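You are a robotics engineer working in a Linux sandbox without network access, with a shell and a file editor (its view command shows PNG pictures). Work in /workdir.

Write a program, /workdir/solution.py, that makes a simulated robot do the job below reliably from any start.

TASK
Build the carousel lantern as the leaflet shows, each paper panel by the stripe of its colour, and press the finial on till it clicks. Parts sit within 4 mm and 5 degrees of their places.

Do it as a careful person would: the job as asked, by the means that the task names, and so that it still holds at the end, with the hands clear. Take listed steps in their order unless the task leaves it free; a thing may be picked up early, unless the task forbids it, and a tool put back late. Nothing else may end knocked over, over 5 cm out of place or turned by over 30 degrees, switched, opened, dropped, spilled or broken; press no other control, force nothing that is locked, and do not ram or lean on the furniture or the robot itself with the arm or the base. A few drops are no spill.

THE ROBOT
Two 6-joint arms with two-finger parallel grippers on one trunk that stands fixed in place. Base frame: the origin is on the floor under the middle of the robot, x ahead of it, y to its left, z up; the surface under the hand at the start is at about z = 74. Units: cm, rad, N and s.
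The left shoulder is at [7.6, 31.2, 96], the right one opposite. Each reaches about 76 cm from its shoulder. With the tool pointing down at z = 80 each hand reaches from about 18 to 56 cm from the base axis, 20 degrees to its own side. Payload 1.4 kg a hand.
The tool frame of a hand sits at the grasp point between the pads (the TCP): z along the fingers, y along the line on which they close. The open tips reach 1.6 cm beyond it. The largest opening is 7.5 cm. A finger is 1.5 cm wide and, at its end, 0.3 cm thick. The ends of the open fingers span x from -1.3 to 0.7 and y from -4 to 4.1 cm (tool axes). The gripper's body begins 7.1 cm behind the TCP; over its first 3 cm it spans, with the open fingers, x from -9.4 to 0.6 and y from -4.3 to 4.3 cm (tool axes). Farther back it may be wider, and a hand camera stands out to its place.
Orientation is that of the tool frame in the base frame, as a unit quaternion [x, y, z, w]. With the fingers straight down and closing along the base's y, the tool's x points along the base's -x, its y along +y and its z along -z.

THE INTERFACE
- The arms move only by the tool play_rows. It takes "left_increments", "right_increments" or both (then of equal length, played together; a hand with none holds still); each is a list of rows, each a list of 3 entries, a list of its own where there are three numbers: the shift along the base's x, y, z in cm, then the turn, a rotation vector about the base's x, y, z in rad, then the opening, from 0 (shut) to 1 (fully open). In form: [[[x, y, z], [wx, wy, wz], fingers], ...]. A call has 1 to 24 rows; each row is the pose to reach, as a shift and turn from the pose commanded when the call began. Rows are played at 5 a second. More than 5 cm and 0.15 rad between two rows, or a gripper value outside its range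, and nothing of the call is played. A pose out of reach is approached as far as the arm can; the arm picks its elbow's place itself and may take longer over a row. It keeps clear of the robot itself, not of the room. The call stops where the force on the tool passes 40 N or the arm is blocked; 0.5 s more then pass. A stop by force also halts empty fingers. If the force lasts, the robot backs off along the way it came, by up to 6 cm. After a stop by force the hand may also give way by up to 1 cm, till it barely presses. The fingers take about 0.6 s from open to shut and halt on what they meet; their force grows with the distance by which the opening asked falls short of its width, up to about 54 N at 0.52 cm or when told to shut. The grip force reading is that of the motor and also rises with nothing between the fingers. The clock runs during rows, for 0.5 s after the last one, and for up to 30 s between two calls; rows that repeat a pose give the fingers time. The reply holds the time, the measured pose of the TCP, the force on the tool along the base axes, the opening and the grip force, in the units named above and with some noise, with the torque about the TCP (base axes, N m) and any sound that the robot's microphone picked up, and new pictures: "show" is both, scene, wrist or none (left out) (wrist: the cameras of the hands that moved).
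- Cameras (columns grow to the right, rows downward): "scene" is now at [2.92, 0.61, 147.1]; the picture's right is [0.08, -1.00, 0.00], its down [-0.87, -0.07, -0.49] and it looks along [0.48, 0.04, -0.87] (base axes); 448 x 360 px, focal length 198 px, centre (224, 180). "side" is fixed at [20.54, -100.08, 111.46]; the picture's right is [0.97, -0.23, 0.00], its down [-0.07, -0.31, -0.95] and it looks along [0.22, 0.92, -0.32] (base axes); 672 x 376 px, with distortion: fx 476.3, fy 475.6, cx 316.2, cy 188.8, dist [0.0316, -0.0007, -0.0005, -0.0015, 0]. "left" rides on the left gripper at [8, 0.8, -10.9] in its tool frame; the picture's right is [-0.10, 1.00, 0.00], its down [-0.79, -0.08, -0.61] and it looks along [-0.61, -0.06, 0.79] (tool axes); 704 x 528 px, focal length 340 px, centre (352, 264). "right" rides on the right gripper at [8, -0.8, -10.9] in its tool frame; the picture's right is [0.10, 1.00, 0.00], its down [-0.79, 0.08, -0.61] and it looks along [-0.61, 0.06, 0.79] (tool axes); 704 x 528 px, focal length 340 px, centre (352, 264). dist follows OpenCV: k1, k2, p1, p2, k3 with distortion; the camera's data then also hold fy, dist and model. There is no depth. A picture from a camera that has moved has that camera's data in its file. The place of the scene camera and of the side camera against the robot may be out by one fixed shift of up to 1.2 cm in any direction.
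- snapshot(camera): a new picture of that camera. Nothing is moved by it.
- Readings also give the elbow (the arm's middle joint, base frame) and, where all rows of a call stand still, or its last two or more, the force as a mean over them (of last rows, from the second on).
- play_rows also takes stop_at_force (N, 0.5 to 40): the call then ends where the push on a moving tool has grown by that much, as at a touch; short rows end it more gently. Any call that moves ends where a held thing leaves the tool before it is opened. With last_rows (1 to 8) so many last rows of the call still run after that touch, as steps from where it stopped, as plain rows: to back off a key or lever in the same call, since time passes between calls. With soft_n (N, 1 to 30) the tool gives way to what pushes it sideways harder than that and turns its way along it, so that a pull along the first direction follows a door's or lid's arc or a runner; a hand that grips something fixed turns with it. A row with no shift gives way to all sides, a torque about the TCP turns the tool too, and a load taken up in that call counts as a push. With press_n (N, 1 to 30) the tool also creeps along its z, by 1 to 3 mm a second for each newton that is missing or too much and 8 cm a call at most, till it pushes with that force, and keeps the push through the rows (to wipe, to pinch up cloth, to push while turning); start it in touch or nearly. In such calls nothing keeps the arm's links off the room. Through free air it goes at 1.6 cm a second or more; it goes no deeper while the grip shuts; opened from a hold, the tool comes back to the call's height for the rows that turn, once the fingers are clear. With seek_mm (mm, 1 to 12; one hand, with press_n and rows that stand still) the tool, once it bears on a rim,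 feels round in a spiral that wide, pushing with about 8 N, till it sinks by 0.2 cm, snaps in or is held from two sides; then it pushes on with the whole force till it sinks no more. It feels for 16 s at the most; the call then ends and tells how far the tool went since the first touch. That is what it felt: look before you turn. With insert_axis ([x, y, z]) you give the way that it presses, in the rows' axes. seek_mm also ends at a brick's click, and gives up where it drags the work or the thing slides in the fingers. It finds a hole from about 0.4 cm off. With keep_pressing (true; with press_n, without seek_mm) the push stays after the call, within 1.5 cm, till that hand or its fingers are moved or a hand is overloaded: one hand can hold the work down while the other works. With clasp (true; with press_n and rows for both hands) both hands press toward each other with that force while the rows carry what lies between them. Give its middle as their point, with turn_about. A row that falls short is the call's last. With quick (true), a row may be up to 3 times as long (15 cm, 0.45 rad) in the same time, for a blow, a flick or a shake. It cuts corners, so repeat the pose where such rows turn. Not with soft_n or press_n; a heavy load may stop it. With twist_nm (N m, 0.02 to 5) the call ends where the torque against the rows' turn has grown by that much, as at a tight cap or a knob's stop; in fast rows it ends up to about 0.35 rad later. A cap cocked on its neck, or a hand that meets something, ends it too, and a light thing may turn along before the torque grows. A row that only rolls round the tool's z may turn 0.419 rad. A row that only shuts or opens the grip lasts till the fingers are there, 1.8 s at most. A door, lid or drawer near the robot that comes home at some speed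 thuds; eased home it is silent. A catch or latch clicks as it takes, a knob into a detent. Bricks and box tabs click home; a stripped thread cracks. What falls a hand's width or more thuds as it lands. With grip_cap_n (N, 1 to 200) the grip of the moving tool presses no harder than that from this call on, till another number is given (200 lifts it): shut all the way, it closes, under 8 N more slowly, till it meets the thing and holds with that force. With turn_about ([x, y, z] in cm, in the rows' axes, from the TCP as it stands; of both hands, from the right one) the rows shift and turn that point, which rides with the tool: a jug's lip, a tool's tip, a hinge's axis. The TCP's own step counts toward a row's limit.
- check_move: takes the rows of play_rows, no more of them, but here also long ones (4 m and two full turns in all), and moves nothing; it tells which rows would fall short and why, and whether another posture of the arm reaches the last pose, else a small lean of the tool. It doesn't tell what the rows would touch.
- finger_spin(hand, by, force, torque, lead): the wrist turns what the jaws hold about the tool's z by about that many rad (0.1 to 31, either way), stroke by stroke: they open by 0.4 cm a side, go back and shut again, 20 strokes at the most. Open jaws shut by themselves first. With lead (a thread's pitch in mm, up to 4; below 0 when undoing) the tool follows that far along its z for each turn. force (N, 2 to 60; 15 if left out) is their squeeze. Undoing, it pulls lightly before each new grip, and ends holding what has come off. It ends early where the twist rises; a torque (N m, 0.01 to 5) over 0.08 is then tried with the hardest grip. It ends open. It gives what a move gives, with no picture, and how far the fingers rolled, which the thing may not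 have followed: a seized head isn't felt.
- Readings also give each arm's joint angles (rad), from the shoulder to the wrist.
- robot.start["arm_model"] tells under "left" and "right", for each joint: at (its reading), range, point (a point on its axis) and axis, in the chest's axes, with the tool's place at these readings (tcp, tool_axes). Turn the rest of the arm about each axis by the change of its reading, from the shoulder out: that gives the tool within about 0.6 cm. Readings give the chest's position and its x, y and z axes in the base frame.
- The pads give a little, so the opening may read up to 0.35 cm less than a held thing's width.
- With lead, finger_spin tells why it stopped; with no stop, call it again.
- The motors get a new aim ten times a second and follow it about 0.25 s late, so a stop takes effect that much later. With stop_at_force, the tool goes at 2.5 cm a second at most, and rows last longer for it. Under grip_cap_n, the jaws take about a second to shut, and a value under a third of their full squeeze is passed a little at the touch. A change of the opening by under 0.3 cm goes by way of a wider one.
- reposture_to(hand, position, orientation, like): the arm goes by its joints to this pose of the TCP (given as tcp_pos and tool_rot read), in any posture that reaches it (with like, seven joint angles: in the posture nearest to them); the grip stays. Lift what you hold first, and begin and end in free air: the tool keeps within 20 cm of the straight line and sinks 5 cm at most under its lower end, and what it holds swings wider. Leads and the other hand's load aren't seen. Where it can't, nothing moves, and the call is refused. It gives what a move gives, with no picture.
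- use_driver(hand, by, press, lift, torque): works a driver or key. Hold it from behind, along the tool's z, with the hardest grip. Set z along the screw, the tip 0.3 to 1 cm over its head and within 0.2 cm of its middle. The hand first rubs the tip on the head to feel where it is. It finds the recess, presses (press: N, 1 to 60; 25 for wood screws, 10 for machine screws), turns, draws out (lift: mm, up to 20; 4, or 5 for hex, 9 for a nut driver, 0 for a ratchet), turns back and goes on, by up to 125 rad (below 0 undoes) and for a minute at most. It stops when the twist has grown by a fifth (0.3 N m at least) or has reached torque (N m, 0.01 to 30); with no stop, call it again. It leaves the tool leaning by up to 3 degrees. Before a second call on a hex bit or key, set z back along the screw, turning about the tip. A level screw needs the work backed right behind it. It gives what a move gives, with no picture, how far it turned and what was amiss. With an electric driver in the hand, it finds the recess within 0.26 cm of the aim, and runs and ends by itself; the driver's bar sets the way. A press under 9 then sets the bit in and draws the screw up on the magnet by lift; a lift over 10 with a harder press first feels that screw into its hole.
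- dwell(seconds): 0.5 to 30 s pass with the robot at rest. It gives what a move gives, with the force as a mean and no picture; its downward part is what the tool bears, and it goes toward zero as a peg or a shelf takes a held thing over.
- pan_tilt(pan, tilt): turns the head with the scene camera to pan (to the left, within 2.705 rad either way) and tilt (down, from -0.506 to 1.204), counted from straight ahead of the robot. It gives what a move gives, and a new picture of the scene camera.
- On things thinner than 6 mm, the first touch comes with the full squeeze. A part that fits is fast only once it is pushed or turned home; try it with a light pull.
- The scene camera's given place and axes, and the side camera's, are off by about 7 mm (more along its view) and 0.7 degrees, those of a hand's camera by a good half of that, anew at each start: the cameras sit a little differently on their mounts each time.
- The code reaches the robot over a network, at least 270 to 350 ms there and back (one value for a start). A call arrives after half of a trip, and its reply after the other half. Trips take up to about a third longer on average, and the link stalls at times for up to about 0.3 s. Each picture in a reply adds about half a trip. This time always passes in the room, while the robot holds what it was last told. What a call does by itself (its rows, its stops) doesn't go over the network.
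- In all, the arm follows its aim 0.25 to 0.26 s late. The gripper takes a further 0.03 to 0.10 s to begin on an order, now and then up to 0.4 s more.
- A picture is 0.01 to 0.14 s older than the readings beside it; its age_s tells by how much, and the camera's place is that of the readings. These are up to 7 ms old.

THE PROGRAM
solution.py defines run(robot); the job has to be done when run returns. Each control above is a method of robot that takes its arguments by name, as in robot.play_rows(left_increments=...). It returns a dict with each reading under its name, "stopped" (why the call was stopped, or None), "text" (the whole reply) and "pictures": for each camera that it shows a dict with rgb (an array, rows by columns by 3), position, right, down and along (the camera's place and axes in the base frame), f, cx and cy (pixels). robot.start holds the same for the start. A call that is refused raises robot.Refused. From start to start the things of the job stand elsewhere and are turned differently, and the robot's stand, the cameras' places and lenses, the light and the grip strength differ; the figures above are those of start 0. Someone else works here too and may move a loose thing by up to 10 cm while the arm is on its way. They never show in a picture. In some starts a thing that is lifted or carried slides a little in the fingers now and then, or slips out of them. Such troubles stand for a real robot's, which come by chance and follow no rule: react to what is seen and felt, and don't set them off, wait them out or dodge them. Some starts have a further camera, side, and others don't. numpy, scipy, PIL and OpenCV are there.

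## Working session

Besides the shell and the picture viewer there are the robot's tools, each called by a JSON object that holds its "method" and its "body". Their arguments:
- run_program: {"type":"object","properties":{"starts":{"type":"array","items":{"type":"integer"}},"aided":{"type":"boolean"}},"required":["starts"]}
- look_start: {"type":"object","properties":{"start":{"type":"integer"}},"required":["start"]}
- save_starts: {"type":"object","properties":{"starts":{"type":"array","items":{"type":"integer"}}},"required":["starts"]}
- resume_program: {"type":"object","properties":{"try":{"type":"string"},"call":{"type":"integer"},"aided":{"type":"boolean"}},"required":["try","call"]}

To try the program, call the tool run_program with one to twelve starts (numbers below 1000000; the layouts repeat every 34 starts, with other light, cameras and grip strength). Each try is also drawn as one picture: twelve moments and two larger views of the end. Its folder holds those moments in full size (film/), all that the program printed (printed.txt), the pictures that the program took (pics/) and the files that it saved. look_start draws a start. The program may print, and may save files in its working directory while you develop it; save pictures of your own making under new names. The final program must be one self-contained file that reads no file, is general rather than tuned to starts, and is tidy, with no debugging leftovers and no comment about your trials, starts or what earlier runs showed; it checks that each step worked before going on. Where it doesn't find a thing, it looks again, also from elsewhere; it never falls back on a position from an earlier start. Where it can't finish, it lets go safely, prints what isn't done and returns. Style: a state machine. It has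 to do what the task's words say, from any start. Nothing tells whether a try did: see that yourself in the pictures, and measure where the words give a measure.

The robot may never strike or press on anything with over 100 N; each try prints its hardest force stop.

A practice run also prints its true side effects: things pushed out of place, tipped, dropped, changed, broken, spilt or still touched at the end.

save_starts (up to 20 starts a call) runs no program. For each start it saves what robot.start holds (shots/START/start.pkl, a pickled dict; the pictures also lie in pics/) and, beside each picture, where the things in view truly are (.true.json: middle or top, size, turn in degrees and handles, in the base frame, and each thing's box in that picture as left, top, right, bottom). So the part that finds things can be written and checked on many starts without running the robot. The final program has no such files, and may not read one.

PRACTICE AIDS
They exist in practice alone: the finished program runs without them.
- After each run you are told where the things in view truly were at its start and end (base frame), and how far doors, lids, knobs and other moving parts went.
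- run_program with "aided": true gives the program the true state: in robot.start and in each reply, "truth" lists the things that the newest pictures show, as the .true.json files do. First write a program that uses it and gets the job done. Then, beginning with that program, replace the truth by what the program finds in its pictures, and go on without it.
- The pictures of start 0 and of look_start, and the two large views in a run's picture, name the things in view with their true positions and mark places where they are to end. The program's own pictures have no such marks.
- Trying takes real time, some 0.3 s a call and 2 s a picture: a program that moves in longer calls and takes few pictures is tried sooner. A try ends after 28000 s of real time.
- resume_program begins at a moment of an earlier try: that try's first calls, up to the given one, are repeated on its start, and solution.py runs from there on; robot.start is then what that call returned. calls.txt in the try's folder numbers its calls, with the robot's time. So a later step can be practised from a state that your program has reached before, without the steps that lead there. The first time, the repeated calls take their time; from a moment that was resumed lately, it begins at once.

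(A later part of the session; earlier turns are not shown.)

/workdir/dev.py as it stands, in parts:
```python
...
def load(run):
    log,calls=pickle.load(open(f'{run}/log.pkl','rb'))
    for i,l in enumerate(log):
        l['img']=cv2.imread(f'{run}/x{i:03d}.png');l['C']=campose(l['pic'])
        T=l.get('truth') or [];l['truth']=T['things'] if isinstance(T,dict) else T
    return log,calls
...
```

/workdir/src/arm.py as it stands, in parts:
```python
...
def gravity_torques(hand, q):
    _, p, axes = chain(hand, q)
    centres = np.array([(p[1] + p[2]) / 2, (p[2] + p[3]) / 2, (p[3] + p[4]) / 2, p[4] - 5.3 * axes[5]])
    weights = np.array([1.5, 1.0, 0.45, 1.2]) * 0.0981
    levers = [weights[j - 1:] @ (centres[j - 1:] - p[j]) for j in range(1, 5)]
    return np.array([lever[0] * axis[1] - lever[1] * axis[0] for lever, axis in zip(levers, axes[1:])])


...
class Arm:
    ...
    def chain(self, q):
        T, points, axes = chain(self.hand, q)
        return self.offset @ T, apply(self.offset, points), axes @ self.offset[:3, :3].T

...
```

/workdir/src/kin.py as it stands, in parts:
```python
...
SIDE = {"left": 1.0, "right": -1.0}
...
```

```bash
cd /workdir; awk '$1>=1500 && $1<=1680' runs/017_start58/log.txt | cut -c1-170 | head -230
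```

```text
1500   PIC 334 right call 837
1500     see blue panel 0.90 chi 6 len 207 sh 0.49 far 3.4 mm[-2.1 1.7 0.5] deg[0.9 0.0 2.0]
1500 held mm[-2.2 -1.1 -1.1] deg[2.2 1.7 1.6]
1500 == BRING blue panel cpu 307.25
1500 way 0.22 0.22 1 slack 0.00
1500   path right 5 gap 0.67 from 1.60
1506   PIC 335 right call 840
1511   PIC 336 right call 842
1511     see base 0.88 chi 0 len 312 sh 0.08 far 0.4 mm[-0.3 -0.5 -0.1] deg[-0.0 0.0 -0.0]
1511     MISS blue panel 0.26 chi 2 len 179 sh 0.44 far 1.2 
1511     regain blue panel 0.74 217.81 0.48 28
1516   path left 2 gap 2.75 from 2.80
1524   PIC 337 left call 846
1524     see base 0.91 chi 2 len 656 sh 0.25 far 1.1 mm[0.9 1.8 -0.4] deg[0.1 -0.0 0.1]
1524     see blue panel 0.96 chi 17 len 1024 sh 0.96 far 4.6 mm[3.0 -2.9 0.3] deg[0.1 -0.4 -1.8]
1524   PIC 338 right call 847
1524     see base 1.00 chi 2 len 234 sh 0.06 far 0.5 mm[-0.1 -0.4 -0.0] deg[0.0 0.0 -0.1]
1524     see blue panel 0.55 chi 12 len 225 sh 0.48 far 2.1 mm[0.6 0.3 -0.2] deg[0.0 0.0 -0.5]
1524 == FIT blue panel cpu 316.77
1527   PIC 339 left call 849
1527     see base 0.91 chi 2 len 597 sh 0.20 far 0.7 mm[-0.6 -0.0 -0.2] deg[0.0 0.1 -0.0]
1527     see blue panel 0.98 chi 3 len 1051 sh 0.95 far 0.7 mm[0.1 -0.5 -0.1] deg[-0.1 0.1 -0.0]
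1527   PIC 340 right call 850
1527     see base 0.97 chi 4 len 357 sh 0.11 far 0.8 mm[-0.3 -0.7 -0.2] deg[-0.0 0.0 -0.1]
1527     MISS blue panel 0.39 chi 2 len 228 sh 0.48 far 0.7 
1527     regain blue panel 0.78 167.78 0.70 58
1527   vague 11.54
1527   path left 2 gap 3.99 from 2.74
1538   PIC 341 left call 853
1538     see base 0.93 chi 1 len 2388 sh 0.89 far 1.7 mm[-0.5 -1.5 2.0] deg[-0.1 -0.1 -0.1]
1538     see blue panel 0.98 chi 79 len 742 sh 0.95 far 4.6 mm[0.7 -37.5 -2.2] deg[-11.9 -0.2 -0.9]
1538   PIC 342 right call 854
1538     see base 0.88 chi 1 len 367 sh 0.11 far 0.7 mm[-0.2 0.4 -0.1] deg[0.0 0.0 0.0]
1538     see blue panel 0.81 chi 19 len 166 sh 0.53 far 0.5 mm[0.9 0.4 -1.1] deg[0.1 -0.2 0.2]
1538   vague again 0.39
1538   lined [-2.2  0.5  3.3] [ 0.5 -0.3 -0.7]
1541     nudge [  0.   -6.   -0.   -2.2  -0.  -14.8] [  0.9   2.3  -6.   -1.3  -1.9 -14.5] [16.3 31.1 35.  23.3 19.4 13.9]
1543     nudge [ 0. -7.  0.  4. -0.  0.] [ 0.  -1.9 -0.   5.5  0.4  0.4] [16.3 35.5 35.  18.3 19.4 11.4]
1543   PIC 343 left call 857
1543     see base 0.92 chi 0 len 2382 sh 0.89 far 0.8 mm[0.1 0.2 -0.2] deg[0.0 0.0 0.0]
1543     see blue panel 0.96 chi 4 len 745 sh 0.96 far 1.5 mm[-0.1 0.4 0.6] deg[0.0 0.1 -0.2]
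1543   PIC 344 right call 858
1543     see base 0.82 chi 0 len 415 sh 0.12 far 1.0 mm[0.2 0.3 0.4] deg[0.0 -0.1 0.0]
1543     see blue panel 0.62 chi 17 len 198 sh 0.48 far 1.7 mm[0.4 0.1 0.0] deg[-0.0 -0.1 -0.1]
1543   vague 0.28
1543   lined [-0.9  0.1  2. ] [ 0.4 -1.   0.1]
1546     nudge [ 0.  -4.2 -0.   0.   2.1 -3. ] [ 1.   0.8 -4.6  3.9  3.8 -4.9] [16.3 38.2 35.  17.1 19.4 14.2]
1546   PIC 345 left call 860
1546     see base 0.94 chi 0 len 2382 sh 0.89 far 0.6 mm[-0.2 -0.2 -0.1] deg[0.0 0.0 -0.0]
1546     see blue panel 0.95 chi 4 len 744 sh 0.96 far 1.3 mm[-0.5 0.2 0.4] deg[0.0 0.1 -0.0]
1546   PIC 346 right call 861
1546     see base 0.92 chi 0 len 375 sh 0.11 far 1.2 mm[0.4 0.4 0.4] deg[0.0 -0.1 -0.0]
1546     see blue panel 0.62 chi 8 len 205 sh 0.48 far 0.9 mm[-0.1 -0.1 0.1] deg[-0.0 0.0 0.1]
1546   vague 0.25
1546   lined [1.  0.8 1.6] [ 0.5 -1.4  0. ]
1549     nudge [ 0.  -2.5 -0.   0.  -7.8  2.9] [ 1.8  1.5 -4.9  2.9 -8.5  1.2] [16.3 40.9 35.  17.1 23.7 11.4]
1551   PIC 347 left call 864
1551     see base 0.67 chi 11 len 2339 sh 0.86 far 1.7 mm[0.7 0.2 -0.0] deg[-0.0 -0.0 0.1]
1551     see blue panel 0.98 chi 3 len 739 sh 0.95 far 1.3 mm[-0.5 -0.4 0.9] deg[0.1 0.1 -0.1]
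1551   PIC 348 right call 865
1551     see base 0.79 chi 1 len 500 sh 0.12 far 0.7 mm[0.4 0.1 0.2] deg[0.0 -0.0 0.0]
1551     see blue panel 0.64 chi 63 len 193 sh 0.49 far 1.1 mm[0.4 -4.0 -0.1] deg[-1.8 -0.1 -0.0]
1551 >> FIT plain blue panel mm[-4.6 -0.7 -1.3] deg[-2.1 1.2 -0.3] [ 0.5 13.1]
1555 == FIT blue panel cpu 325.94
1556   PIC 349 left call 868
1556     see base 0.91 chi 2 len 2384 sh 0.89 far 1.3 mm[-0.4 -0.2 0.2] deg[-0.0 0.0 -0.0]
1556     see blue panel 0.97 chi 1 len 746 sh 0.96 far 1.5 mm[-1.6 3.6 0.5] deg[1.7 0.2 -0.3]
1556   PIC 350 right call 869
1556     see base 0.86 chi 5 len 364 sh 0.09 far 2.3 mm[-0.8 2.7 0.3] deg[0.4 0.0 0.0]
1556     see blue panel 0.61 chi 16 len 210 sh 0.51 far 2.0 mm[1.4 0.4 0.3] deg[0.0 -0.3 -0.2]
1556   vague 0.36
1556   path left 2 gap 3.98 from 3.96
1565   PIC 351 left call 872
1565     see base 0.94 chi 1 len 2403 sh 0.89 far 0.9 mm[0.5 0.6 0.1] deg[0.0 -0.1 0.0]
1565     see blue panel 0.97 chi 8 len 743 sh 0.95 far 1.4 mm[-0.2 -0.4 0.2] deg[0.0 0.1 0.1]
1565   PIC 352 right call 873
1565     see base 0.85 chi 2 len 388 sh 0.10 far 0.5 mm[-0.3 -0.0 -0.1] deg[-0.0 0.0 0.0]
1565     MISS blue panel 0.61 chi 35 len 218 sh 0.51 far 1.6 
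1565     regain blue panel 0.78 197.35 0.64 58
1565   vague again 8.85
1565   lined [  1.9 -37.4  -9.5] [-13.2  -0.3  -0.6]
1570     nudge [13.9  0.  -0.  30.5  0.  -0. ] [18.6  3.  -5.5 35.  -1.2  0.4] [16.3 24.1 35.  17.1 18.1 12.8]
1571     nudge [13.4 -0.   0.  30.   0.  -0. ] [14.4 -0.5  0.5  9.7 -6.9  1.9] [13.3 24.1 35.  13.2 18.1 12.8]
1573     nudge [11.1 -0.  -0.  30.   0.  -0. ] [12.3 -1.  -3.3 14.8 -7.   0.1] [12.7 24.1 35.  29.  18.1 12.8]
1574     nudge [-0.   0.   0.  30.  21.6 -0. ] [-0.7 -0.3 -1.4  7.9  8.7 -0.2] [11.9 24.1 35.  29.  18.1 12.8]
1576     nudge [-0.   0.   0.  30.  16.6 -0. ] [ 0.7  0.4 -5.5 10.7  7.2 -0.1] [11.9 24.1 35.  29.  28.4 12.8]
1576   PIC 353 left call 879
1576     see base 0.83 chi 5 len 2358 sh 0.87 far 1.2 mm[0.1 0.4 0.0] deg[0.0 -0.0 0.0]
1576     see blue panel 0.97 chi 22 len 785 sh 0.94 far 4.2 mm[-0.3 -38.0 -3.2] deg[-11.7 0.1 0.1]
1576   PIC 354 right call 880
1576     see base 0.87 chi 3 len 558 sh 0.15 far 1.4 mm[0.9 -0.4 -0.2] deg[0.0 -0.0 -0.1]
1576     see blue panel 0.42 chi 18 len 105 sh 0.43 far 0.7 mm[0.1 0.3 -0.6] deg[0.0 -0.0 0.0]
1576   vague 0.31
1576   lined [ 4.6 25.3  7.7] [ 0.8  2.6 -3.5]
1578     nudge [-37.2  10.3 -18.  -18.8  -0.   -0. ] [-45.5   4.1 -14.5 -34.    1.   -2.2] [16.  24.1 30.3 24.  29.7 12.8]
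1580     nudge [ -9.9  -0.    0.   -4.   -0.  -18. ] [-10.2   1.8  -2.1   0.   -2.4 -24.3] [10.6 27.5 35.  11.1 29.7 12.6]
1580   PIC 355 left call 883
1580     see base 0.93 chi 2 len 2363 sh 0.87 far 1.2 mm[0.4 0.2 -0.2] deg[0.0 -0.0 0.0]
1580     see blue panel 0.96 chi 17 len 747 sh 0.96 far 2.8 mm[1.7 1.3 0.9] deg[0.0 0.0 -0.4]
1580   PIC 356 right call 884
1580     see base 0.74 chi 0 len 314 sh 0.08 far 0.4 mm[-0.1 -0.0 -0.2] deg[-0.0 0.0 0.0]
1580     MISS blue panel 0.38 chi 7 len 102 sh 0.43 far 0.4 
1580     regain blue panel 0.75 177.30 0.30 52
1580   vague 9.71
1580   lined [ -2.  -41.6 -16.5] [-16.1  -0.8  -0.2]
1584     nudge [23.7  0.   1.2 30.8 -0.   0. ] [ 24.2   1.5   6.2  26.4 -11.    0.7] [11.9 27.5 35.  29.  29.7 12.8]
1586     nudge [18.7 -0.   0.9 30.   0.   0. ] [ 14.8  -0.8   1.3   1.9 -20.5   2. ] [11.6 27.5 32.1 29.  29.7 12.8]
1588     nudge [20.3  0.   4.7 30.   0.  -0. ] [ 15.6  -1.2   2.4   2.  -23.9   0.7] [14.1 27.5 31.9 29.  29.7 12.8]
1589     nudge [23.9  0.  11.4 30.   0.  -0. ] [ 22.2  -1.6   9.9  -7.  -40.7   1.9] [17.1 27.5 33.3 29.  29.7 12.8]
1591     nudge [30.   0.  23.4 28.7  0.  -0. ] [ 28.3  -1.5  18.  -11.  -46.3   0.8] [18.2 27.5 34.1 29.  29.7 12.8]
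1596   PIC 357 left call 891
1596     see base 0.83 chi 10 len 2308 sh 0.83 far 1.0 mm[-0.6 -0.1 -0.1] deg[0.0 0.1 0.0]
1596     see blue panel 0.99 chi 8 len 689 sh 0.89 far 4.2 mm[0.8 -37.3 -3.5] deg[-12.4 -0.0 -1.8]
1596   PIC 358 right call 892
1596     see base 0.75 chi 1 len 325 sh 0.11 far 1.8 mm[-0.3 1.8 -0.2] deg[0.3 0.1 0.0]
1596     MISS blue panel 0.49 chi 71 len 167 sh 0.40 far 1.7 
1596     regain blue panel 0.69 211.05 0.46 52
1596 >> FIT rock blue panel mm[-0.2 -3.6 -11.1] deg[7.4 -6.5 -0.7] [ 0.4 12.7]
1603 == FIT blue panel cpu 339.39
1606   PIC 359 left call 895
1606     see base 0.90 chi 2 len 2281 sh 0.82 far 1.2 mm[0.2 0.2 -0.2] deg[0.0 -0.0 0.0]
1606     see blue panel 0.98 chi 2 len 765 sh 0.95 far 1.9 mm[-0.6 0.5 3.3] deg[0.2 -0.1 -0.1]
1606   PIC 360 right call 896
1606     see base 0.90 chi 2 len 485 sh 0.13 far 3.7 mm[1.6 0.8 3.2] deg[0.2 -0.4 -0.1]
1606     see blue panel 0.66 chi 7 len 206 sh 0.48 far 1.3 mm[0.9 0.3 0.4] deg[-0.0 -0.1 -0.0]
1606   vague 0.34
1606   lined [0.1 2.  2.6] [ 0.5  0.4 -0. ]
1609     nudge [ 0.  -3.1 -0.  -5.6 -9.   4.7] [  1.2   0.4  -7.    2.1 -10.2   2.6] [19.3 43.  37.2 14.6 23.2 12.8]
1610     nudge [ 0.   0.   0.  -3.   5.6 -0. ] [ 0.6  0.7 -0.3 -1.4 14.1  0. ] [19.3 27.5 37.2 21.  29.7 14.6]
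1612     nudge [  0.    0.    0.    0.  -13.4  -0. ] [ -0.4   0.4  -1.6   1.5 -15.3  -1.3] [19.3 27.5 37.2 29.  22.1 14.6]
1613     nudge [ 0.  -0.   0.  -0.   7.2  0. ] [ 0.7 -0.7  2.  -2.3 11.1  0.5] [19.3 27.5 37.2 29.  22.9 14.6]
1615     nudge [ 0.   0.  -0.   0.  -9.4  1.9] [-0.4  0.9 -1.5  1.1 -7.   3.5] [19.3 27.5 37.2 29.  20.7 14.6]
1615   PIC 361 left call 902
1615     see base 0.93 chi 3 len 2295 sh 0.83 far 0.9 mm[0.3 -0.1 -0.0] deg[-0.0 -0.0 0.0]
1615     see blue panel 0.98 chi 2 len 758 sh 0.95 far 1.2 mm[-0.4 0.5 1.1] deg[0.1 0.1 -0.1]
1615   PIC 362 right call 903
1615     see base 0.81 chi 3 len 418 sh 0.11 far 1.5 mm[0.3 1.3 0.5] deg[0.1 -0.1 0.1]
1615     see blue panel 0.65 chi 4 len 208 sh 0.48 far 0.6 mm[-0.1 -0.1 -0.0] deg[0.0 0.0 0.1]
1615   vague 0.29
1615   lined [-0.7 -0.  -0.5] [0.  0.3 0. ]
1618     nudge [ 0.   0.  -0.   0.   0.  -5.7] [-0.2  1.6 -2.9  2.1 -1.2 -3.2] [19.3 27.5 37.2 29.  19.8  8.1]
1618   PIC 363 left call 905
1618     see base 0.93 chi 1 len 2298 sh 0.83 far 0.8 mm[0.0 -0.1 -0.2] deg[0.0 0.0 0.0]
1618     see blue panel 0.95 chi 3 len 761 sh 0.96 far 1.0 mm[-0.3 0.3 0.5] deg[0.0 0.1 0.0]
1618   PIC 364 right call 906
1618     see base 0.78 chi 1 len 380 sh 0.12 far 0.8 mm[0.2 0.4 0.2] deg[0.0 -0.0 -0.0]
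1618     see blue panel 0.64 chi 1 len 206 sh 0.48 far 0.3 mm[-0.0 -0.0 0.0] deg[-0.0 0.0 0.0]
1618   vague 0.25
1618   lined [-0.4 -0.2 -0.8] [-0.   0.2  0.1]
1622   PIC 365 left call 908
1622     see base 0.74 chi 67 len 2209 sh 0.79 far 3.4 mm[0.9 -0.3 -0.4] deg[-0.1 0.2 -0.4]
1622     see blue panel 0.97 chi 2 len 751 sh 0.95 far 1.2 mm[-1.3 0.2 0.9] deg[0.2 0.2 -0.1]
1622   PIC 366 right call 909
1622     see base 0.83 chi 7 len 562 sh 0.14 far 1.5 mm[0.9 0.6 0.1] deg[0.1 -0.0 0.1]
1622     see blue panel 0.69 chi 2 len 208 sh 0.48 far 0.4 mm[0.0 0.0 -0.0] deg[0.0 -0.0 -0.0]
1622 >> FIT plain blue panel mm[-4.4 1.0 -0.7] deg[0.1 -0.2 0.1] [ 0.5 12.9]
1626 == FIT blue panel cpu 341.57
1627   PIC 367 left call 912
1627     see base 0.94 chi 22 len 2244 sh 0.81 far 2.2 mm[-0.6 -0.2 0.1] deg[0.0 -0.1 0.1]
1627     see blue panel 0.97 chi 1 len 764 sh 0.96 far 1.2 mm[-1.9 -0.1 0.3] deg[-0.1 0.2 -0.0]
1627   PIC 368 right call 913
1627     see base 0.96 chi 6 len 462 sh 0.12 far 2.6 mm[-1.7 2.9 0.7] deg[0.3 0.1 0.2]
1627     see blue panel 0.49 chi 12 len 184 sh 0.39 far 1.1 mm[-0.1 0.1 -0.9] deg[0.1 0.0 0.2]
1627   vague 0.35
1627   path left 2 gap 2.74 from 4.00
1637   PIC 369 left call 916
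1637     see base 0.95 chi 6 len 570 sh 0.22 far 1.6 mm[-0.9 1.9 -0.9] deg[0.1 0.2 0.2]
1637     see blue panel 0.97 chi 11 len 1060 sh 0.95 far 1.5 mm[-0.4 -0.1 1.0] deg[0.2 -0.0 0.1]
1637   PIC 370 right call 917
1637     see base 0.97 chi 3 len 462 sh 0.12 far 1.5 mm[-0.1 0.4 0.5] deg[0.1 -0.1 -0.0]
1637     see blue panel 0.70 chi 11 len 169 sh 0.40 far 0.8 mm[0.2 0.1 -0.3] deg[0.1 -0.1 0.1]
1637   vague again 0.26
1637   lined [ 1.7 -0.5  2.2] [ 0.3 -0.4 -0.4]
1640     nudge [ 0.  -5.1 -0.   5.2 -6.9  0. ] [ 0.7 -2.3 -7.5 14.3 -7.9  2. ] [19.3 44.9 37.2 29.  22.6 13.2]
1641     nudge [  0.    0.    0.   -3.4   0.  -10. ] [ 0.3  0.2  0.2 -4.1 -0.  -9.5] [19.3 27.5 37.2 22.4 19.8 10.2]
1641   PIC 371 left call 920
1641     see base 0.89 chi 1 len 586 sh 0.21 far 0.4 mm[-0.1 0.1 0.1] deg[0.0 -0.0 0.0]
1641     see blue panel 0.98 chi 8 len 1045 sh 0.95 far 1.5 mm[-0.1 0.4 0.8] deg[0.2 0.0 -0.2]
1641   PIC 372 right call 921
1641     see base 0.85 chi 2 len 495 sh 0.13 far 2.0 mm[0.3 0.7 0.6] deg[0.1 -0.1 -0.0]
1641     see blue panel 0.68 chi 5 len 173 sh 0.40 far 0.5 mm[0.1 0.0 -0.1] deg[0.0 -0.0 0.0]
1641   vague 0.23
1641   lined [-0.1 -0.4 -0.8] [ 0.  -0.5  0.1]
1647   PIC 373 left call 923
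1647     see blue panel 0.98 chi 1 len 1058 sh 0.95 far 0.9 mm[-0.8 0.2 0.7] deg[0.1 0.2 -0.1]
1647   PIC 374 right call 924
1647     see base 0.69 chi 5 len 506 sh 0.13 far 2.3 mm[0.1 1.1 0.8] deg[0.1 -0.1 0.0]
1647     see blue panel 0.78 chi 5 len 164 sh 0.40 far 0.6 mm[0.1 -0.0 0.0] deg[-0.0 -0.0 0.0]
1647 >> FIT stir blue panel mm[-1.7 4.0 -2.2] deg[0.1 -0.0 -0.5] [ 0.5 12.8]
1650 == FIT blue panel cpu 348.05
1651   PIC 375 left call 927
1651     see base 0.90 chi 1 len 571 sh 0.23 far 0.8 mm[-0.3 0.1 -0.5] deg[0.0 0.1 0.0]
1651     see blue panel 0.99 chi 1 len 1059 sh 0.96 far 1.2 mm[-1.1 0.1 0.6] deg[-0.0 0.0 -0.2]
1651   PIC 376 right call 928
1651     see base 0.96 chi 1 len 450 sh 0.11 far 1.2 mm[0.1 1.4 0.6] deg[0.2 -0.0 0.1]
1651     see blue panel 0.64 chi 6 len 178 sh 0.41 far 0.9 mm[0.6 0.1 -0.9] deg[0.1 -0.2 0.1]
1651   vague 0.34
1651   lined [1.8 0.9 2. ] [ 0.2 -0.  -0.1]
1654     nudge [  0.   -2.9  -0.    0.  -10.1   2.7] [  1.5  -2.6  -4.6   2.2 -11.5   3. ] [19.3 46.3 37.2 21.2 21.9 13.2]
1654   PIC 377 left call 930
1654     see base 0.91 chi 1 len 589 sh 0.24 far 0.3 mm[0.0 0.0 -0.0] deg[-0.0 0.0 0.0]
1654     see blue panel 0.98 chi 6 len 1033 sh 0.95 far 1.4 mm[-0.3 0.2 1.1] deg[0.1 0.1 -0.1]
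1654   PIC 378 right call 931
1654     see base 0.80 chi 1 len 385 sh 0.10 far 0.9 mm[-0.0 0.6 0.2] deg[0.1 -0.0 0.0]
1654     see blue panel 0.66 chi 2 len 219 sh 0.49 far 0.5 mm[-0.2 -0.1 -0.0] deg[0.0 0.0 0.1]
1654   vague 0.26
1654   lined [-0.4 -0.4 -2. ] [-0.4 -0.   0. ]
1657     nudge [ 0.   6.7 -0.   0.   4.  -0. ] [-1.1  3.6 -6.6  5.7  9.9 -0.6] [19.3 27.5 37.2 21.2 19.8 13. ]
1659     nudge [ 0.   4.   0.  -0.  -9.8  0. ] [ 0.7  0.8 -0.7 -0.5 -8.4 -0.1] [19.3 29.1 37.2 21.2 20.8 13. ]
1659   PIC 379 left call 934
1659     see base 0.95 chi 2 len 625 sh 0.23 far 0.9 mm[0.2 0.1 -0.2] deg[0.0 -0.0 0.0]
1659     see blue panel 0.96 chi 4 len 1038 sh 0.95 far 1.2 mm[-0.0 0.3 0.3] deg[0.0 -0.0 -0.1]
1659   PIC 380 right call 935
1659     see base 0.79 chi 0 len 399 sh 0.10 far 0.7 mm[0.1 0.2 0.2] deg[0.0 -0.0 -0.0]
1659     see blue panel 0.66 chi 4 len 212 sh 0.48 far 0.3 mm[0.1 0.0 -0.1] deg[0.0 -0.0 0.0]
1659   vague 0.24
1659   lined [-0.  -0.1 -1.6] [-0.3 -0.  -0. ]
1663   PIC 381 left call 937
1663     see blue panel 0.93 chi 8 len 1059 sh 0.95 far 1.9 mm[-0.6 0.2 0.8] deg[0.2 0.1 -0.2]
1663   PIC 382 right call 938
1663     see base 0.83 chi 8 len 492 sh 0.12 far 2.1 mm[1.5 0.8 0.8] deg[-0.1 -0.2 0.2]
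1663     see blue panel 0.67 chi 8 len 210 sh 0.48 far 0.7 mm[0.1 0.1 -0.0] deg[0.0 -0.0 -0.0]
1663 >> FIT plain blue panel mm[-3.6 4.9 -1.7] deg[0.2 -0.0 -0.4] [ 0.6 12.9]
1666 == FIT blue panel cpu 349.63
1668   PIC 383 left call 941
1668     see base 0.92 chi 6 len 596 sh 0.22 far 1.5 mm[-0.8 -0.9 -0.3] deg[-0.0 0.1 -0.1]
1668     see blue panel 0.97 chi 1 len 1059 sh 0.96 far 1.4 mm[-1.8 0.2 0.5] deg[-0.2 0.1 0.1]
1668   PIC 384 right call 942
1668     see base 0.97 chi 3 len 422 sh 0.11 far 1.6 mm[-0.6 1.8 0.5] deg[0.3 0.0 0.0]
1668     see blue panel 0.71 chi 6 len 169 sh 0.37 far 0.8 mm[0.5 0.2 -0.9] deg[0.1 -0.2 0.1]
```

```bash
cd /workdir; export OMP_NUM_THREADS=1 OPENBLAS_NUM_THREADS=1; cat sh.py; SC=.85 C=2 python sh.py 017_58 "base,blue panel" 363 365 379 381 >/dev/null; awk '$1>=1800 && $1<=1890' runs/017_start58/log.txt | cut -c1-150 | grep -v nudge
```

```text
# python sh.py run names(comma) n n n ... -> /tmp/o.png
exec(open('off.py').read())
log=lambda *a:None
run=sys.argv[1];names=[n for n in sys.argv[2].split(',') if n];ims=[shot(run,int(n),names,sc=float(os.environ.get('SC',.85))) for n in sys.argv[3:]]
h=max(i.shape[0] for i in ims);w=max(i.shape[1] for i in ims);ims=[np.pad(i,((0,h-i.shape[0]),(0,w-i.shape[1]),(0,0))) for i in ims]
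c=int(os.environ.get('C',2))
while len(ims)%c: ims.append(0*ims[0])
cv2.imwrite('/tmp/o.png',np.vstack([np.hstack(ims[k:k+c]) for k in range(0,len(ims),c)]))
1800   PIC 427 left call 1031
1800     see base 0.92 chi 22 len 630 sh 0.20 far 2.6 mm[-0.4 -1.1 -0.5] deg[-0.0 0.1 -0.0]
1800     see blue panel 0.98 chi 3 len 1077 sh 0.95 far 2.5 mm[-3.5 -0.6 -0.7] deg[-0.0 0.2 1.1]
1800   PIC 428 right call 1032
1800     see base 0.99 chi 13 len 431 sh 0.11 far 3.2 mm[-2.3 3.0 -1.3] deg[0.1 0.3 0.5]
1800     see blue panel 0.51 chi 11 len 216 sh 0.49 far 1.8 mm[-0.8 -0.4 0.2] deg[-0.0 0.1 0.4]
1800   vague 0.29
1800   lined [2.7 0.5 2.3] [ 0.1 -0.4 -1.3]
1806   PIC 429 left call 1036
1806     see base 0.93 chi 16 len 633 sh 0.21 far 1.6 mm[0.3 -0.7 0.1] deg[-0.0 -0.0 0.0]
1806     see blue panel 0.98 chi 1 len 1060 sh 0.95 far 1.0 mm[-0.7 -0.5 0.1] deg[-0.1 -0.0 0.1]
1806   PIC 430 right call 1037
1806     see base 0.98 chi 0 len 386 sh 0.12 far 0.6 mm[-0.2 -0.3 -0.0] deg[-0.1 0.0 0.0]
1806     see blue panel 0.68 chi 45 len 209 sh 0.49 far 1.8 mm[1.4 -2.4 -0.4] deg[-1.1 -0.5 -0.3]
1806   vague 2.47
1806   lined [-0.3  3.3 -0.5] [ 0.9 -0.4  0.1]
1813   PIC 431 left call 1042
1813     see base 0.93 chi 11 len 634 sh 0.21 far 1.1 mm[0.1 -0.3 -0.1] deg[0.0 0.0 0.0]
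1813     see blue panel 0.95 chi 13 len 1061 sh 0.95 far 2.0 mm[-1.5 2.4 0.4] deg[1.2 0.2 0.1]
1813   PIC 432 right call 1043
1813     see base 0.85 chi 6 len 425 sh 0.11 far 1.8 mm[-0.8 0.8 -0.6] deg[0.0 0.1 0.2]
1813     see blue panel 0.69 chi 20 len 208 sh 0.49 far 0.9 mm[0.2 0.0 0.4] deg[-0.0 -0.0 -0.1]
1813   vague 0.25
1813   lined [ 0.2 -2.3 -0.1] [-0.6 -0.2  0.3]
1821   PIC 433 left call 1048
1821     see base 0.66 chi 1 len 597 sh 0.19 far 0.5 mm[0.2 0.1 0.2] deg[-0.0 -0.0 0.0]
1821     see blue panel 1.00 chi 1 len 1083 sh 0.95 far 1.3 mm[-1.5 -0.6 -0.4] deg[-0.0 -0.0 0.2]
1821   PIC 434 right call 1049
1821     see blue panel 0.66 chi 26 len 220 sh 0.47 far 1.7 mm[0.8 -1.1 -0.5] deg[-0.5 -0.1 -0.5]
1821 >> FIT plain blue panel mm[-4.8 3.8 -1.4] deg[0.1 0.0 -0.3] [ 0.6 12.9]
1825 == FIT blue panel cpu 377.02
1826   PIC 435 left call 1052
1826     see base 0.94 chi 3 len 635 sh 0.21 far 1.0 mm[0.0 -0.4 -0.1] deg[0.0 -0.0 -0.0]
1826     see blue panel 0.97 chi 1 len 1076 sh 0.95 far 2.0 mm[-3.2 1.5 0.2] deg[0.5 0.2 0.7]
1826   PIC 436 right call 1053
1826     see base 0.96 chi 9 len 412 sh 0.10 far 2.6 mm[-1.4 3.1 -0.2] deg[0.2 0.1 0.4]
1826     see blue panel 0.67 chi 2 len 206 sh 0.49 far 0.9 mm[0.2 -0.1 -0.1] deg[0.0 -0.1 0.2]
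1826   vague 0.28
1826   lined [ 3.5 -0.4  1.2] [-0.5 -0.5 -1.2]
1831   PIC 437 left call 1056
1831     see base 0.93 chi 6 len 677 sh 0.23 far 0.9 mm[0.1 -0.2 -0.1] deg[0.0 -0.0 0.0]
1831     see blue panel 0.99 chi 4 len 1057 sh 0.95 far 1.1 mm[-0.4 -0.3 0.3] deg[0.0 0.1 -0.1]
1831   PIC 438 right call 1057
1831     see base 0.80 chi 1 len 386 sh 0.12 far 0.6 mm[-0.2 0.3 0.1] deg[0.0 0.0 0.0]
1831     see blue panel 0.70 chi 2 len 205 sh 0.48 far 0.6 mm[0.1 -0.0 -0.0] deg[-0.0 -0.1 0.0]
1831   vague 0.24
1831   lined [-0.1  0.4  0. ] [-0.7 -0.6  0. ]
1836   PIC 439 left call 1059
1836     see base 0.86 chi 340 len 517 sh 0.20 far 1.9 mm[3.1 -6.5 -0.9] deg[0.0 0.1 -0.3]
1836     see blue panel 0.99 chi 5 len 1075 sh 0.95 far 1.7 mm[-1.3 0.7 1.1] deg[0.2 0.3 -0.2]
1836 TROUBLE Changed('the base has moved')
1836 == RECOVER blue panel cpu 378.33
1839   path left 4 gap 3.87 from 2.76
1849   PIC 440 left call 1063
1849     see base 0.93 chi 6 len 1507 sh 0.92 far 3.3 mm[-2.0 3.5 0.0] deg[0.1 0.1 0.2]
1849     see tray 0.77 chi 1 len 481 sh 0.44 far 1.4 mm[1.3 0.6 0.3] deg[-0.0 -0.0 0.1]
1849     see top frame 0.98 chi 153 len 377 sh 0.61 far 0.8 mm[-4.0 -3.7 2.6] deg[-0.4 -0.0 -0.0]
1849     see finial 0.72 chi 1 len 50 sh 1.00 far 1.0 mm[-0.3 -0.2 0.4] deg[0.0 0.0 -0.1]
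1849 == BRING blue panel cpu 383.45
1849 way 0.02 4.02 1 slack 0.00
1849   path right 2 gap 0.67 from 1.21
1852   PIC 441 right call 1066
1852     see base 0.70 chi 1 len 286 sh 0.09 far 2.1 mm[-1.0 5.4 -0.2] deg[0.5 0.1 0.4]
1852     see blue panel 0.73 chi 0 len 166 sh 0.40 far 0.4 mm[0.0 2.5 0.3] deg[1.2 -0.0 -0.0]
1852   path left 4 gap 2.77 from 4.01
1863   PIC 442 left call 1069
1863     see base 0.80 chi 0 len 713 sh 0.29 far 0.8 mm[-0.6 -1.2 0.0] deg[-0.0 0.0 -0.1]
1863     see blue panel 0.90 chi 24 len 973 sh 0.92 far 3.9 mm[-2.8 -3.2 0.9] deg[-1.1 0.4 1.0]
1863   PIC 443 right call 1070
1863     see base 0.80 chi 7 len 312 sh 0.08 far 1.0 mm[0.2 0.8 -0.1] deg[-0.0 0.0 0.2]
1863     see blue panel 0.75 chi 6 len 163 sh 0.40 far 0.6 mm[0.1 -0.1 0.3] deg[-0.0 -0.1 0.0]
1863 == FIT blue panel cpu 389.12
1866   PIC 444 left call 1072
1866     see base 0.79 chi 18 len 680 sh 0.21 far 1.8 mm[1.0 0.2 -0.1] deg[0.0 -0.0 0.1]
1866     see blue panel 0.93 chi 10 len 1026 sh 0.93 far 2.2 mm[-0.8 -0.8 0.5] deg[0.0 0.0 -0.2]
1866   PIC 445 right call 1073
1866     see base 0.79 chi 9 len 478 sh 0.13 far 2.0 mm[-0.2 1.9 0.1] deg[0.1 -0.0 0.1]
1866     see blue panel 0.70 chi 34 len 174 sh 0.39 far 0.8 mm[0.2 3.3 0.3] deg[1.5 -0.1 0.0]
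1866   vague 3.06
1866   path left 2 gap 3.99 from 2.76
1872   PIC 446 left call 1076
1872     see base 0.83 chi 39 len 2397 sh 0.88 far 4.5 mm[-3.1 3.0 0.6] deg[-0.0 0.1 0.3]
1872     see blue panel 0.97 chi 7 len 740 sh 0.95 far 1.8 mm[0.3 -2.8 -0.9] deg[-1.5 0.1 -0.5]
1872   PIC 447 right call 1077
1872     see base 0.79 chi 8 len 473 sh 0.12 far 2.6 mm[1.6 -1.0 0.6] deg[0.0 -0.1 -0.1]
1872     see blue panel 0.68 chi 30 len 202 sh 0.48 far 1.0 mm[0.5 -3.3 -0.2] deg[-1.4 -0.1 -0.1]
1872   vague again 2.95
1872   lined [-2.8  1.2  6.3] [1.8 0.5 1. ]
1876   PIC 448 left call 1080
1876     see base 0.79 chi 6 len 2390 sh 0.88 far 1.8 mm[-0.2 0.3 0.3] deg[0.0 -0.1 -0.1]
1876     see blue panel 0.98 chi 6 len 755 sh 0.96 far 1.1 mm[-0.3 3.4 0.8] deg[1.4 0.1 -0.1]
1876   PIC 449 right call 1081
1876     see base 0.74 chi 3 len 396 sh 0.10 far 1.6 mm[0.4 -0.2 -0.5] deg[-0.0 0.1 0.0]
1876     see blue panel 0.62 chi 7 len 213 sh 0.49 far 1.0 mm[0.2 0.1 -0.1] deg[0.0 -0.0 -0.1]
1876   vague 0.33
1876   lined [ 0.6 -3.7 -0.5] [-0.1  0.  -0.1]
1881   PIC 450 left call 1084
1881     see base 0.94 chi 5 len 2427 sh 0.88 far 1.4 mm[-0.2 0.3 0.2] deg[-0.0 -0.0 -0.0]
1881     see blue panel 0.97 chi 2 len 759 sh 0.96 far 0.7 mm[-0.2 0.1 -0.1] deg[0.0 0.1 -0.1]
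1881   PIC 451 right call 1085
1881     see base 0.69 chi 10 len 456 sh 0.13 far 2.4 mm[-0.7 0.8 0.2] deg[0.1 -0.0 0.0]
1881     see blue panel 0.69 chi 4 len 204 sh 0.48 far 0.4 mm[0.0 -0.0 0.2] deg[-0.0 -0.0 0.0]
1881   vague 0.30
1881   lined [ 0.1 -0.8  0.9] [ 0.5 -0.1 -0. ]
1885   PIC 452 left call 1087
1885     see base 0.79 chi 4 len 2334 sh 0.84 far 1.0 mm[-0.1 0.1 -0.1] deg[-0.0 0.0 -0.0]
1885     see blue panel 0.99 chi 4 len 744 sh 0.94 far 1.1 mm[-0.6 -0.7 0.3] deg[0.1 0.1 -0.0]
1885   PIC 453 right call 1088
1885     see base 0.82 chi 2 len 559 sh 0.14 far 1.4 mm[0.4 0.5 -0.1] deg[0.2 0.0 -0.1]
1885     see blue panel 0.73 chi 13 len 211 sh 0.47 far 1.1 mm[-0.1 -0.1 -0.0] deg[0.0 0.0 0.1]
1885 >> FIT plain blue panel mm[-2.3 1.4 -6.6] deg[-1.1 -0.7 0.1] [ 0.3 12.5]
1885 == SEAT blue panel cpu 392.35
1889   PIC 454 left call 1090
1889     see base 0.93 chi 4 len 2225 sh 0.79 far 1.2 mm[-0.2 0.1 0.2] deg[0.0 -0.0 -0.0]
1889     see blue panel 0.98 chi 2 len 629 sh 0.82 far 0.8 mm[0.2 0.4 0.2] deg[0.1 0.1 -0.2]
1889   PIC 455 right call 1091
1889     see base 0.81 chi 5 len 791 sh 0.27 far 2.0 mm[-0.8 1.4 0.2] deg[0.1 0.0 0.1]
1889     see blue panel 0.75 chi 4 len 161 sh 0.40 far 0.3 mm[-0.0 -0.0 0.1] deg[-0.0 -0.0 0.0]
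1889 >> SEAT blue panel mm[1.4 1.3 90.9] deg[-0.1 0.1 -0.0] 0.19 9.11 [7.1 4.  1.2]
1889 == SEAT blue panel cpu 392.82
```

View /tmp/o.png

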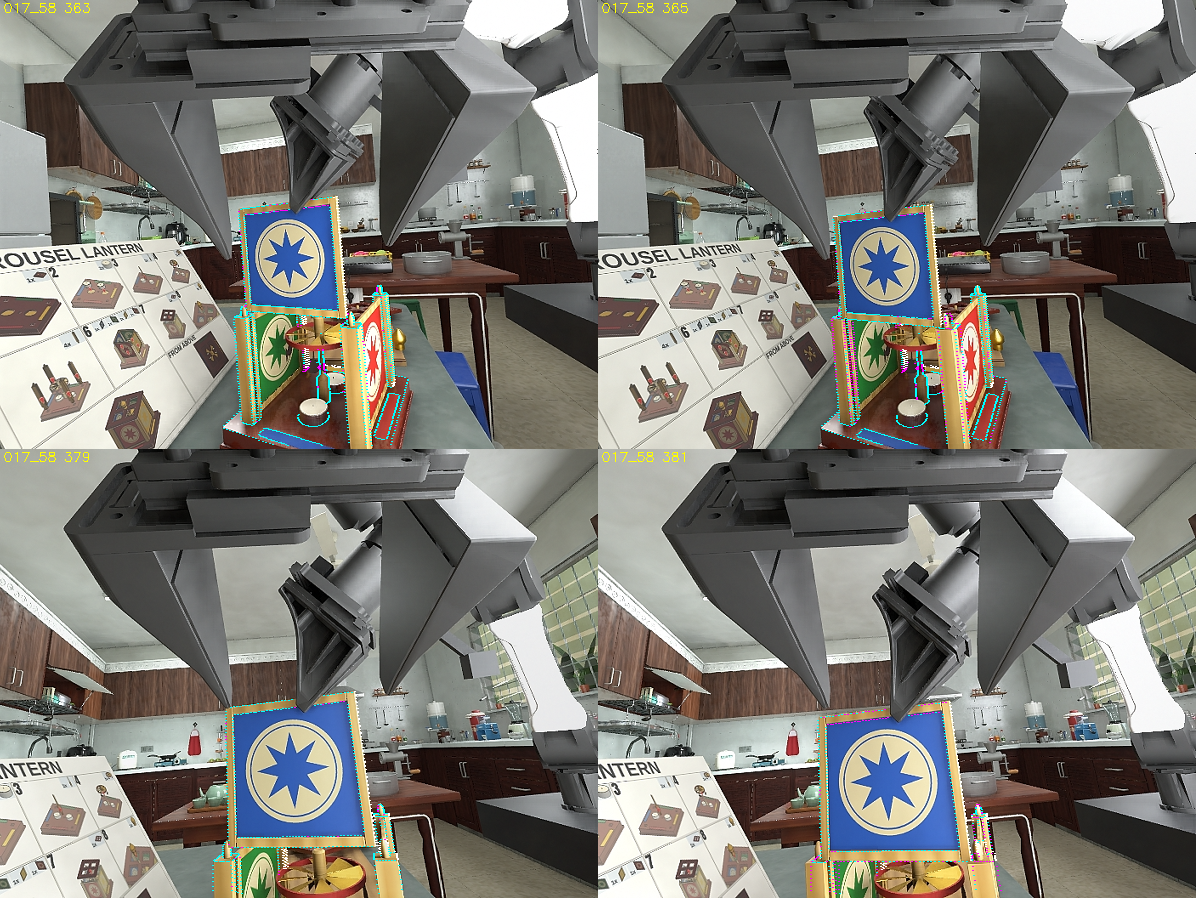

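```bash
cd /workdir; export OMP_NUM_THREADS=1 OPENBLAS_NUM_THREADS=1; cat > t76.py <<'E'
import sys,pickle,zlib,numpy as np
np.set_printoptions(precision=1,suppress=True,linewidth=200)
run=sys.argv[1];k=int(sys.argv[2])
def st(n): return pickle.loads(zlib.decompress(open('runs/%s/p%03d.pkl'%(run.replace('_','_start'),n),'rb').read()))['state']['arms'][k]
for pr in sys.argv[3:]:
    a,b=[st(int(n)) for n in pr.split('-')]
    print(pr,'q',np.round(a['read'],2).tolist(),'d read',1e3*(b['read']-a['read']),'aim-read0',1e3*(b['aim']-a['read']),'lean',b['lean'],'trail',(1e3*b['trail']).round(0).tolist())
E
python t76.py 017_58 1 346-348 364-366 372-374 380-382 451-453
```

```text
346-348 q [0.58, 0.41, 1.32, 0.76, -0.64, -0.61] d read [  1.3  22.2  -5.1 -16.8  -7.3  -0.7] aim-read0 [  0.9  52.   -4.  -19.   -6.6   1.2] lean [ 0.  1.  0. -1.  0.  0.] trail [[5.0, 20.0, 15.0, 9.0, 17.0, 9.0], [-6.0, -23.0, -14.0, -19.0, -13.0, -10.0]]
364-366 q [0.58, 0.45, 1.23, 0.86, -0.63, -0.61] d read [  0.4  24.7  -4.4 -17.3  -1.5  -0.2] aim-read0 [ -0.8  53.4   1.6 -23.1   0.9  -0.1] lean [ 0.  1.  0. -1.  0.  0.] trail [[5.0, 20.0, 17.0, 9.0, 16.0, 9.0], [-6.0, -25.0, -14.0, -20.0, -14.0, -10.0]]
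372-374 q [0.58, 0.46, 1.22, 0.87, -0.63, -0.63] d read [  1.2  23.9  -0.9 -15.7 -11.3   0.4] aim-read0 [ -0.9  61.8   1.9   4.9 -14.5  -0.1] lean [ 0.  1.  0.  1. -1.  0.] trail [[5.0, 20.0, 17.0, 9.0, 16.0, 9.0], [-6.0, -26.0, -14.0, -20.0, -14.0, -10.0]]
380-382 q [0.57, 0.46, 1.21, 0.87, -0.63, -0.61] d read [  1.8  26.6  -3.6 -19.7  -0.8  -1.1] aim-read0 [ -0.8  55.1   2.1 -23.1   0.9  -0.1] lean [ 0.  1.  0. -1.  0.  0.] trail [[5.0, 20.0, 18.0, 9.0, 16.0, 9.0], [-6.0, -27.0, -14.0, -20.0, -14.0, -10.0]]
451-453 q [0.57, 0.45, 1.24, 0.84, -0.61, -0.6] d read [-0.5 27.9 -2.5 -7.8 -0.7  0. ] aim-read0 [ -0.8  49.9   3.  -24.    0.8  -0.1] lean [ 0.  1.  0. -1.  0.  0.] trail [[5.0, 20.0, 20.0, 9.0, 16.0, 9.0], [-6.0, -28.0, -14.0, -21.0, -14.0, -10.0]]
```

```bash
cd /workdir; export OMP_NUM_THREADS=1 OPENBLAS_NUM_THREADS=1; cat > t77.py <<'E'
exec(open('/workdir/off.py').read())
data=pickle.load(open('/tmp/trail.pkl','rb'))
def feats(hand,q):
    T,p,ax=chain(hand,q);R=T[:3,:3]
    # torque (N m) about each joint of 1 kg at wrist point p4 plus moments along tool axes (per 10 cm)
    g=np.array([0,0,-0.0981])
    base=np.array([ax[j]@np.cross(p[4]-p[j],g) for j in range(6)])
    mom=np.array([[ax[j]@np.cross(10*R[:,k],g) for k in range(3)] for j in range(6)])
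    return base,mom
X={j:[] for j in range(6)}
for ri,((run,hand),rows) in enumerate(data.items()):
    for call,read,aim,lean,big,trail,held in rows:
        base,mom=feats(hand,read);tau=np.zeros(6);tau[1:5]=gravity_torques(hand,read)
        which=(lean<0).astype(int),np.arange(6)
        for j in range(6):
            if big[j]>0.05 and read[2]>0.9:
                X[j].append((ri,aim[j]-read[j],lean[j],base[j],mom[j,0],mom[j,1]*SIDE[hand],mom[j,2],tau[j],trail[which][j]))
def rob(A,b):
    w=np.ones(len(b))
    for it in range(8):
        x=np.linalg.lstsq(A*w[:,None],b*w,rcond=None)[0];r=b-A@x;w=1/np.sqrt(1+(r/0.004)**2)
    return x,r
for j in range(6):
    D=np.array(X[j]);b=D[:,1];lean=D[:,2];n=int(D[:,0].max())+1
    own=np.eye(n)[D[:,0].astype(int)];own=np.hstack([own*lean[:,None],own])
    print('joint',j+1,len(b),'now mad %.2f'%(1e3*np.median(abs(b-D[:,8]))),'tau range',np.percentile(D[:,7],[5,50,95]))
    for name,cols in (('own',[]),('tau',[D[:,7]]),('tau,|tau|',[D[:,7],abs(D[:,7])*lean]),('mass',[D[:,3],D[:,4],D[:,5],D[:,6]]),('mass,|tau|',[D[:,3],D[:,4],D[:,5],D[:,6],abs(D[:,7])*lean])):
        x,r=rob(np.column_stack([own]+cols),b)
        print('   ',name,'mad %.2f'%(1e3*np.median(abs(r))),'p90 %.2f'%(1e3*np.percentile(abs(r),90)),'F %.1f+-%.1f'%(1e3*x[:n].mean(),1e3*x[:n].std()),'D %.1f+-%.1f'%(1e3*x[n:2*n].mean(),1e3*x[n:2*n].std()),1e3*x[2*n:])
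E
python t77.py
```

```text
joint 1 2698 now mad 2.20 tau range [0. 0. 0.]
    own mad 2.16 p90 6.38 F 4.1+-1.1 D -0.1+-1.3 []
    tau mad 2.16 p90 6.38 F 4.1+-1.1 D -0.1+-1.3 [0.]
    tau,|tau| mad 2.16 p90 6.38 F 4.1+-1.1 D -0.1+-1.3 [0. 0.]
    mass mad 2.16 p90 6.38 F 4.1+-1.1 D -0.1+-1.3 [0. 0. 0. 0.]
    mass,|tau| mad 2.16 p90 6.38 F 4.1+-1.1 D -0.1+-1.3 [0. 0. 0. 0. 0.]
joint 2 2651 now mad 4.30 tau range [ 1.449  8.873 12.895]
    own mad 4.62 p90 12.49 F 17.8+-2.3 D 0.5+-3.0 []
    tau mad 4.57 p90 11.97 F 18.9+-2.0 D 6.0+-2.6 [-0.685]
    tau,|tau| mad 2.46 p90 7.11 F 4.5+-0.8 D 0.7+-1.8 [-0.369  1.784]
    mass mad 4.49 p90 12.07 F 18.6+-2.0 D 3.6+-2.5 [-1.74  -1.864  1.944  4.638]
    mass,|tau| mad 2.49 p90 7.08 F 4.7+-0.8 D 0.5+-1.8 [-1.185 -1.36   0.058  1.296  1.775]
joint 3 2748 now mad 3.80 tau range [4.559 5.631 6.42 ]
    own mad 3.69 p90 11.33 F 14.1+-1.0 D -3.6+-2.6 []
    tau mad 3.69 p90 11.36 F 14.2+-1.0 D -4.9+-2.6 [0.23]
    tau,|tau| mad 3.59 p90 11.29 F 3.1+-1.0 D 0.6+-2.6 [-0.747  1.979]
    mass mad 3.65 p90 11.28 F 14.2+-1.0 D -7.2+-2.7 [ 1.825  1.266  0.417 -1.69 ]
    mass,|tau| mad 3.57 p90 11.08 F 3.6+-1.0 D -1.4+-2.7 [-0.372  1.331  0.435 -1.542  1.906]
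joint 4 2901 now mad 3.61 tau range [-0.166  0.657  1.318]
    own mad 3.70 p90 10.99 F 12.1+-1.7 D -0.9+-2.6 []
    tau mad 3.70 p90 10.81 F 12.0+-1.7 D 0.2+-2.6 [-1.883]
    tau,|tau| mad 3.38 p90 10.10 F 7.8+-1.3 D -0.6+-2.5 [0.048 6.688]
    mass mad 3.61 p90 10.85 F 11.9+-1.6 D -1.5+-2.5 [ 0.388 -3.6    0.693 -4.807]
    mass,|tau| mad 3.37 p90 10.09 F 7.9+-1.3 D -1.3+-2.5 [-3.63  -1.42   0.267  2.63   6.445]
joint 5 2383 now mad 2.43 tau range [-0.463 -0.032  0.384]
    own mad 2.61 p90 6.67 F 12.6+-1.3 D 0.2+-1.2 []
    tau mad 2.17 p90 5.59 F 11.5+-1.2 D -0.1+-1.2 [-11.162]
    tau,|tau| mad 1.90 p90 5.03 F 9.6+-1.2 D -0.2+-1.2 [-6.117 13.044]
    mass mad 2.09 p90 5.60 F 11.6+-1.3 D -0.1+-1.2 [ 0.    -2.043 -0.198 -8.874]
    mass,|tau| mad 1.88 p90 5.04 F 9.7+-1.2 D -0.2+-1.2 [ 0.    -0.852 -0.014 -4.715 12.555]
joint 6 2723 now mad 2.46 tau range [0. 0. 0.]
    own mad 2.28 p90 6.45 F 9.7+-1.2 D -0.1+-1.7 []
    tau mad 2.28 p90 6.45 F 9.7+-1.2 D -0.1+-1.7 [0.]
    tau,|tau| mad 2.28 p90 6.45 F 9.7+-1.2 D -0.1+-1.7 [0. 0.]
    mass mad 2.28 p90 6.46 F 9.7+-1.2 D -0.1+-1.7 [ 0.    -0.076 -0.009  0.   ]
    mass,|tau| mad 2.28 p90 6.46 F 9.7+-1.2 D -0.1+-1.7 [ 0.    -0.076 -0.009  0.     0.   ]
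```

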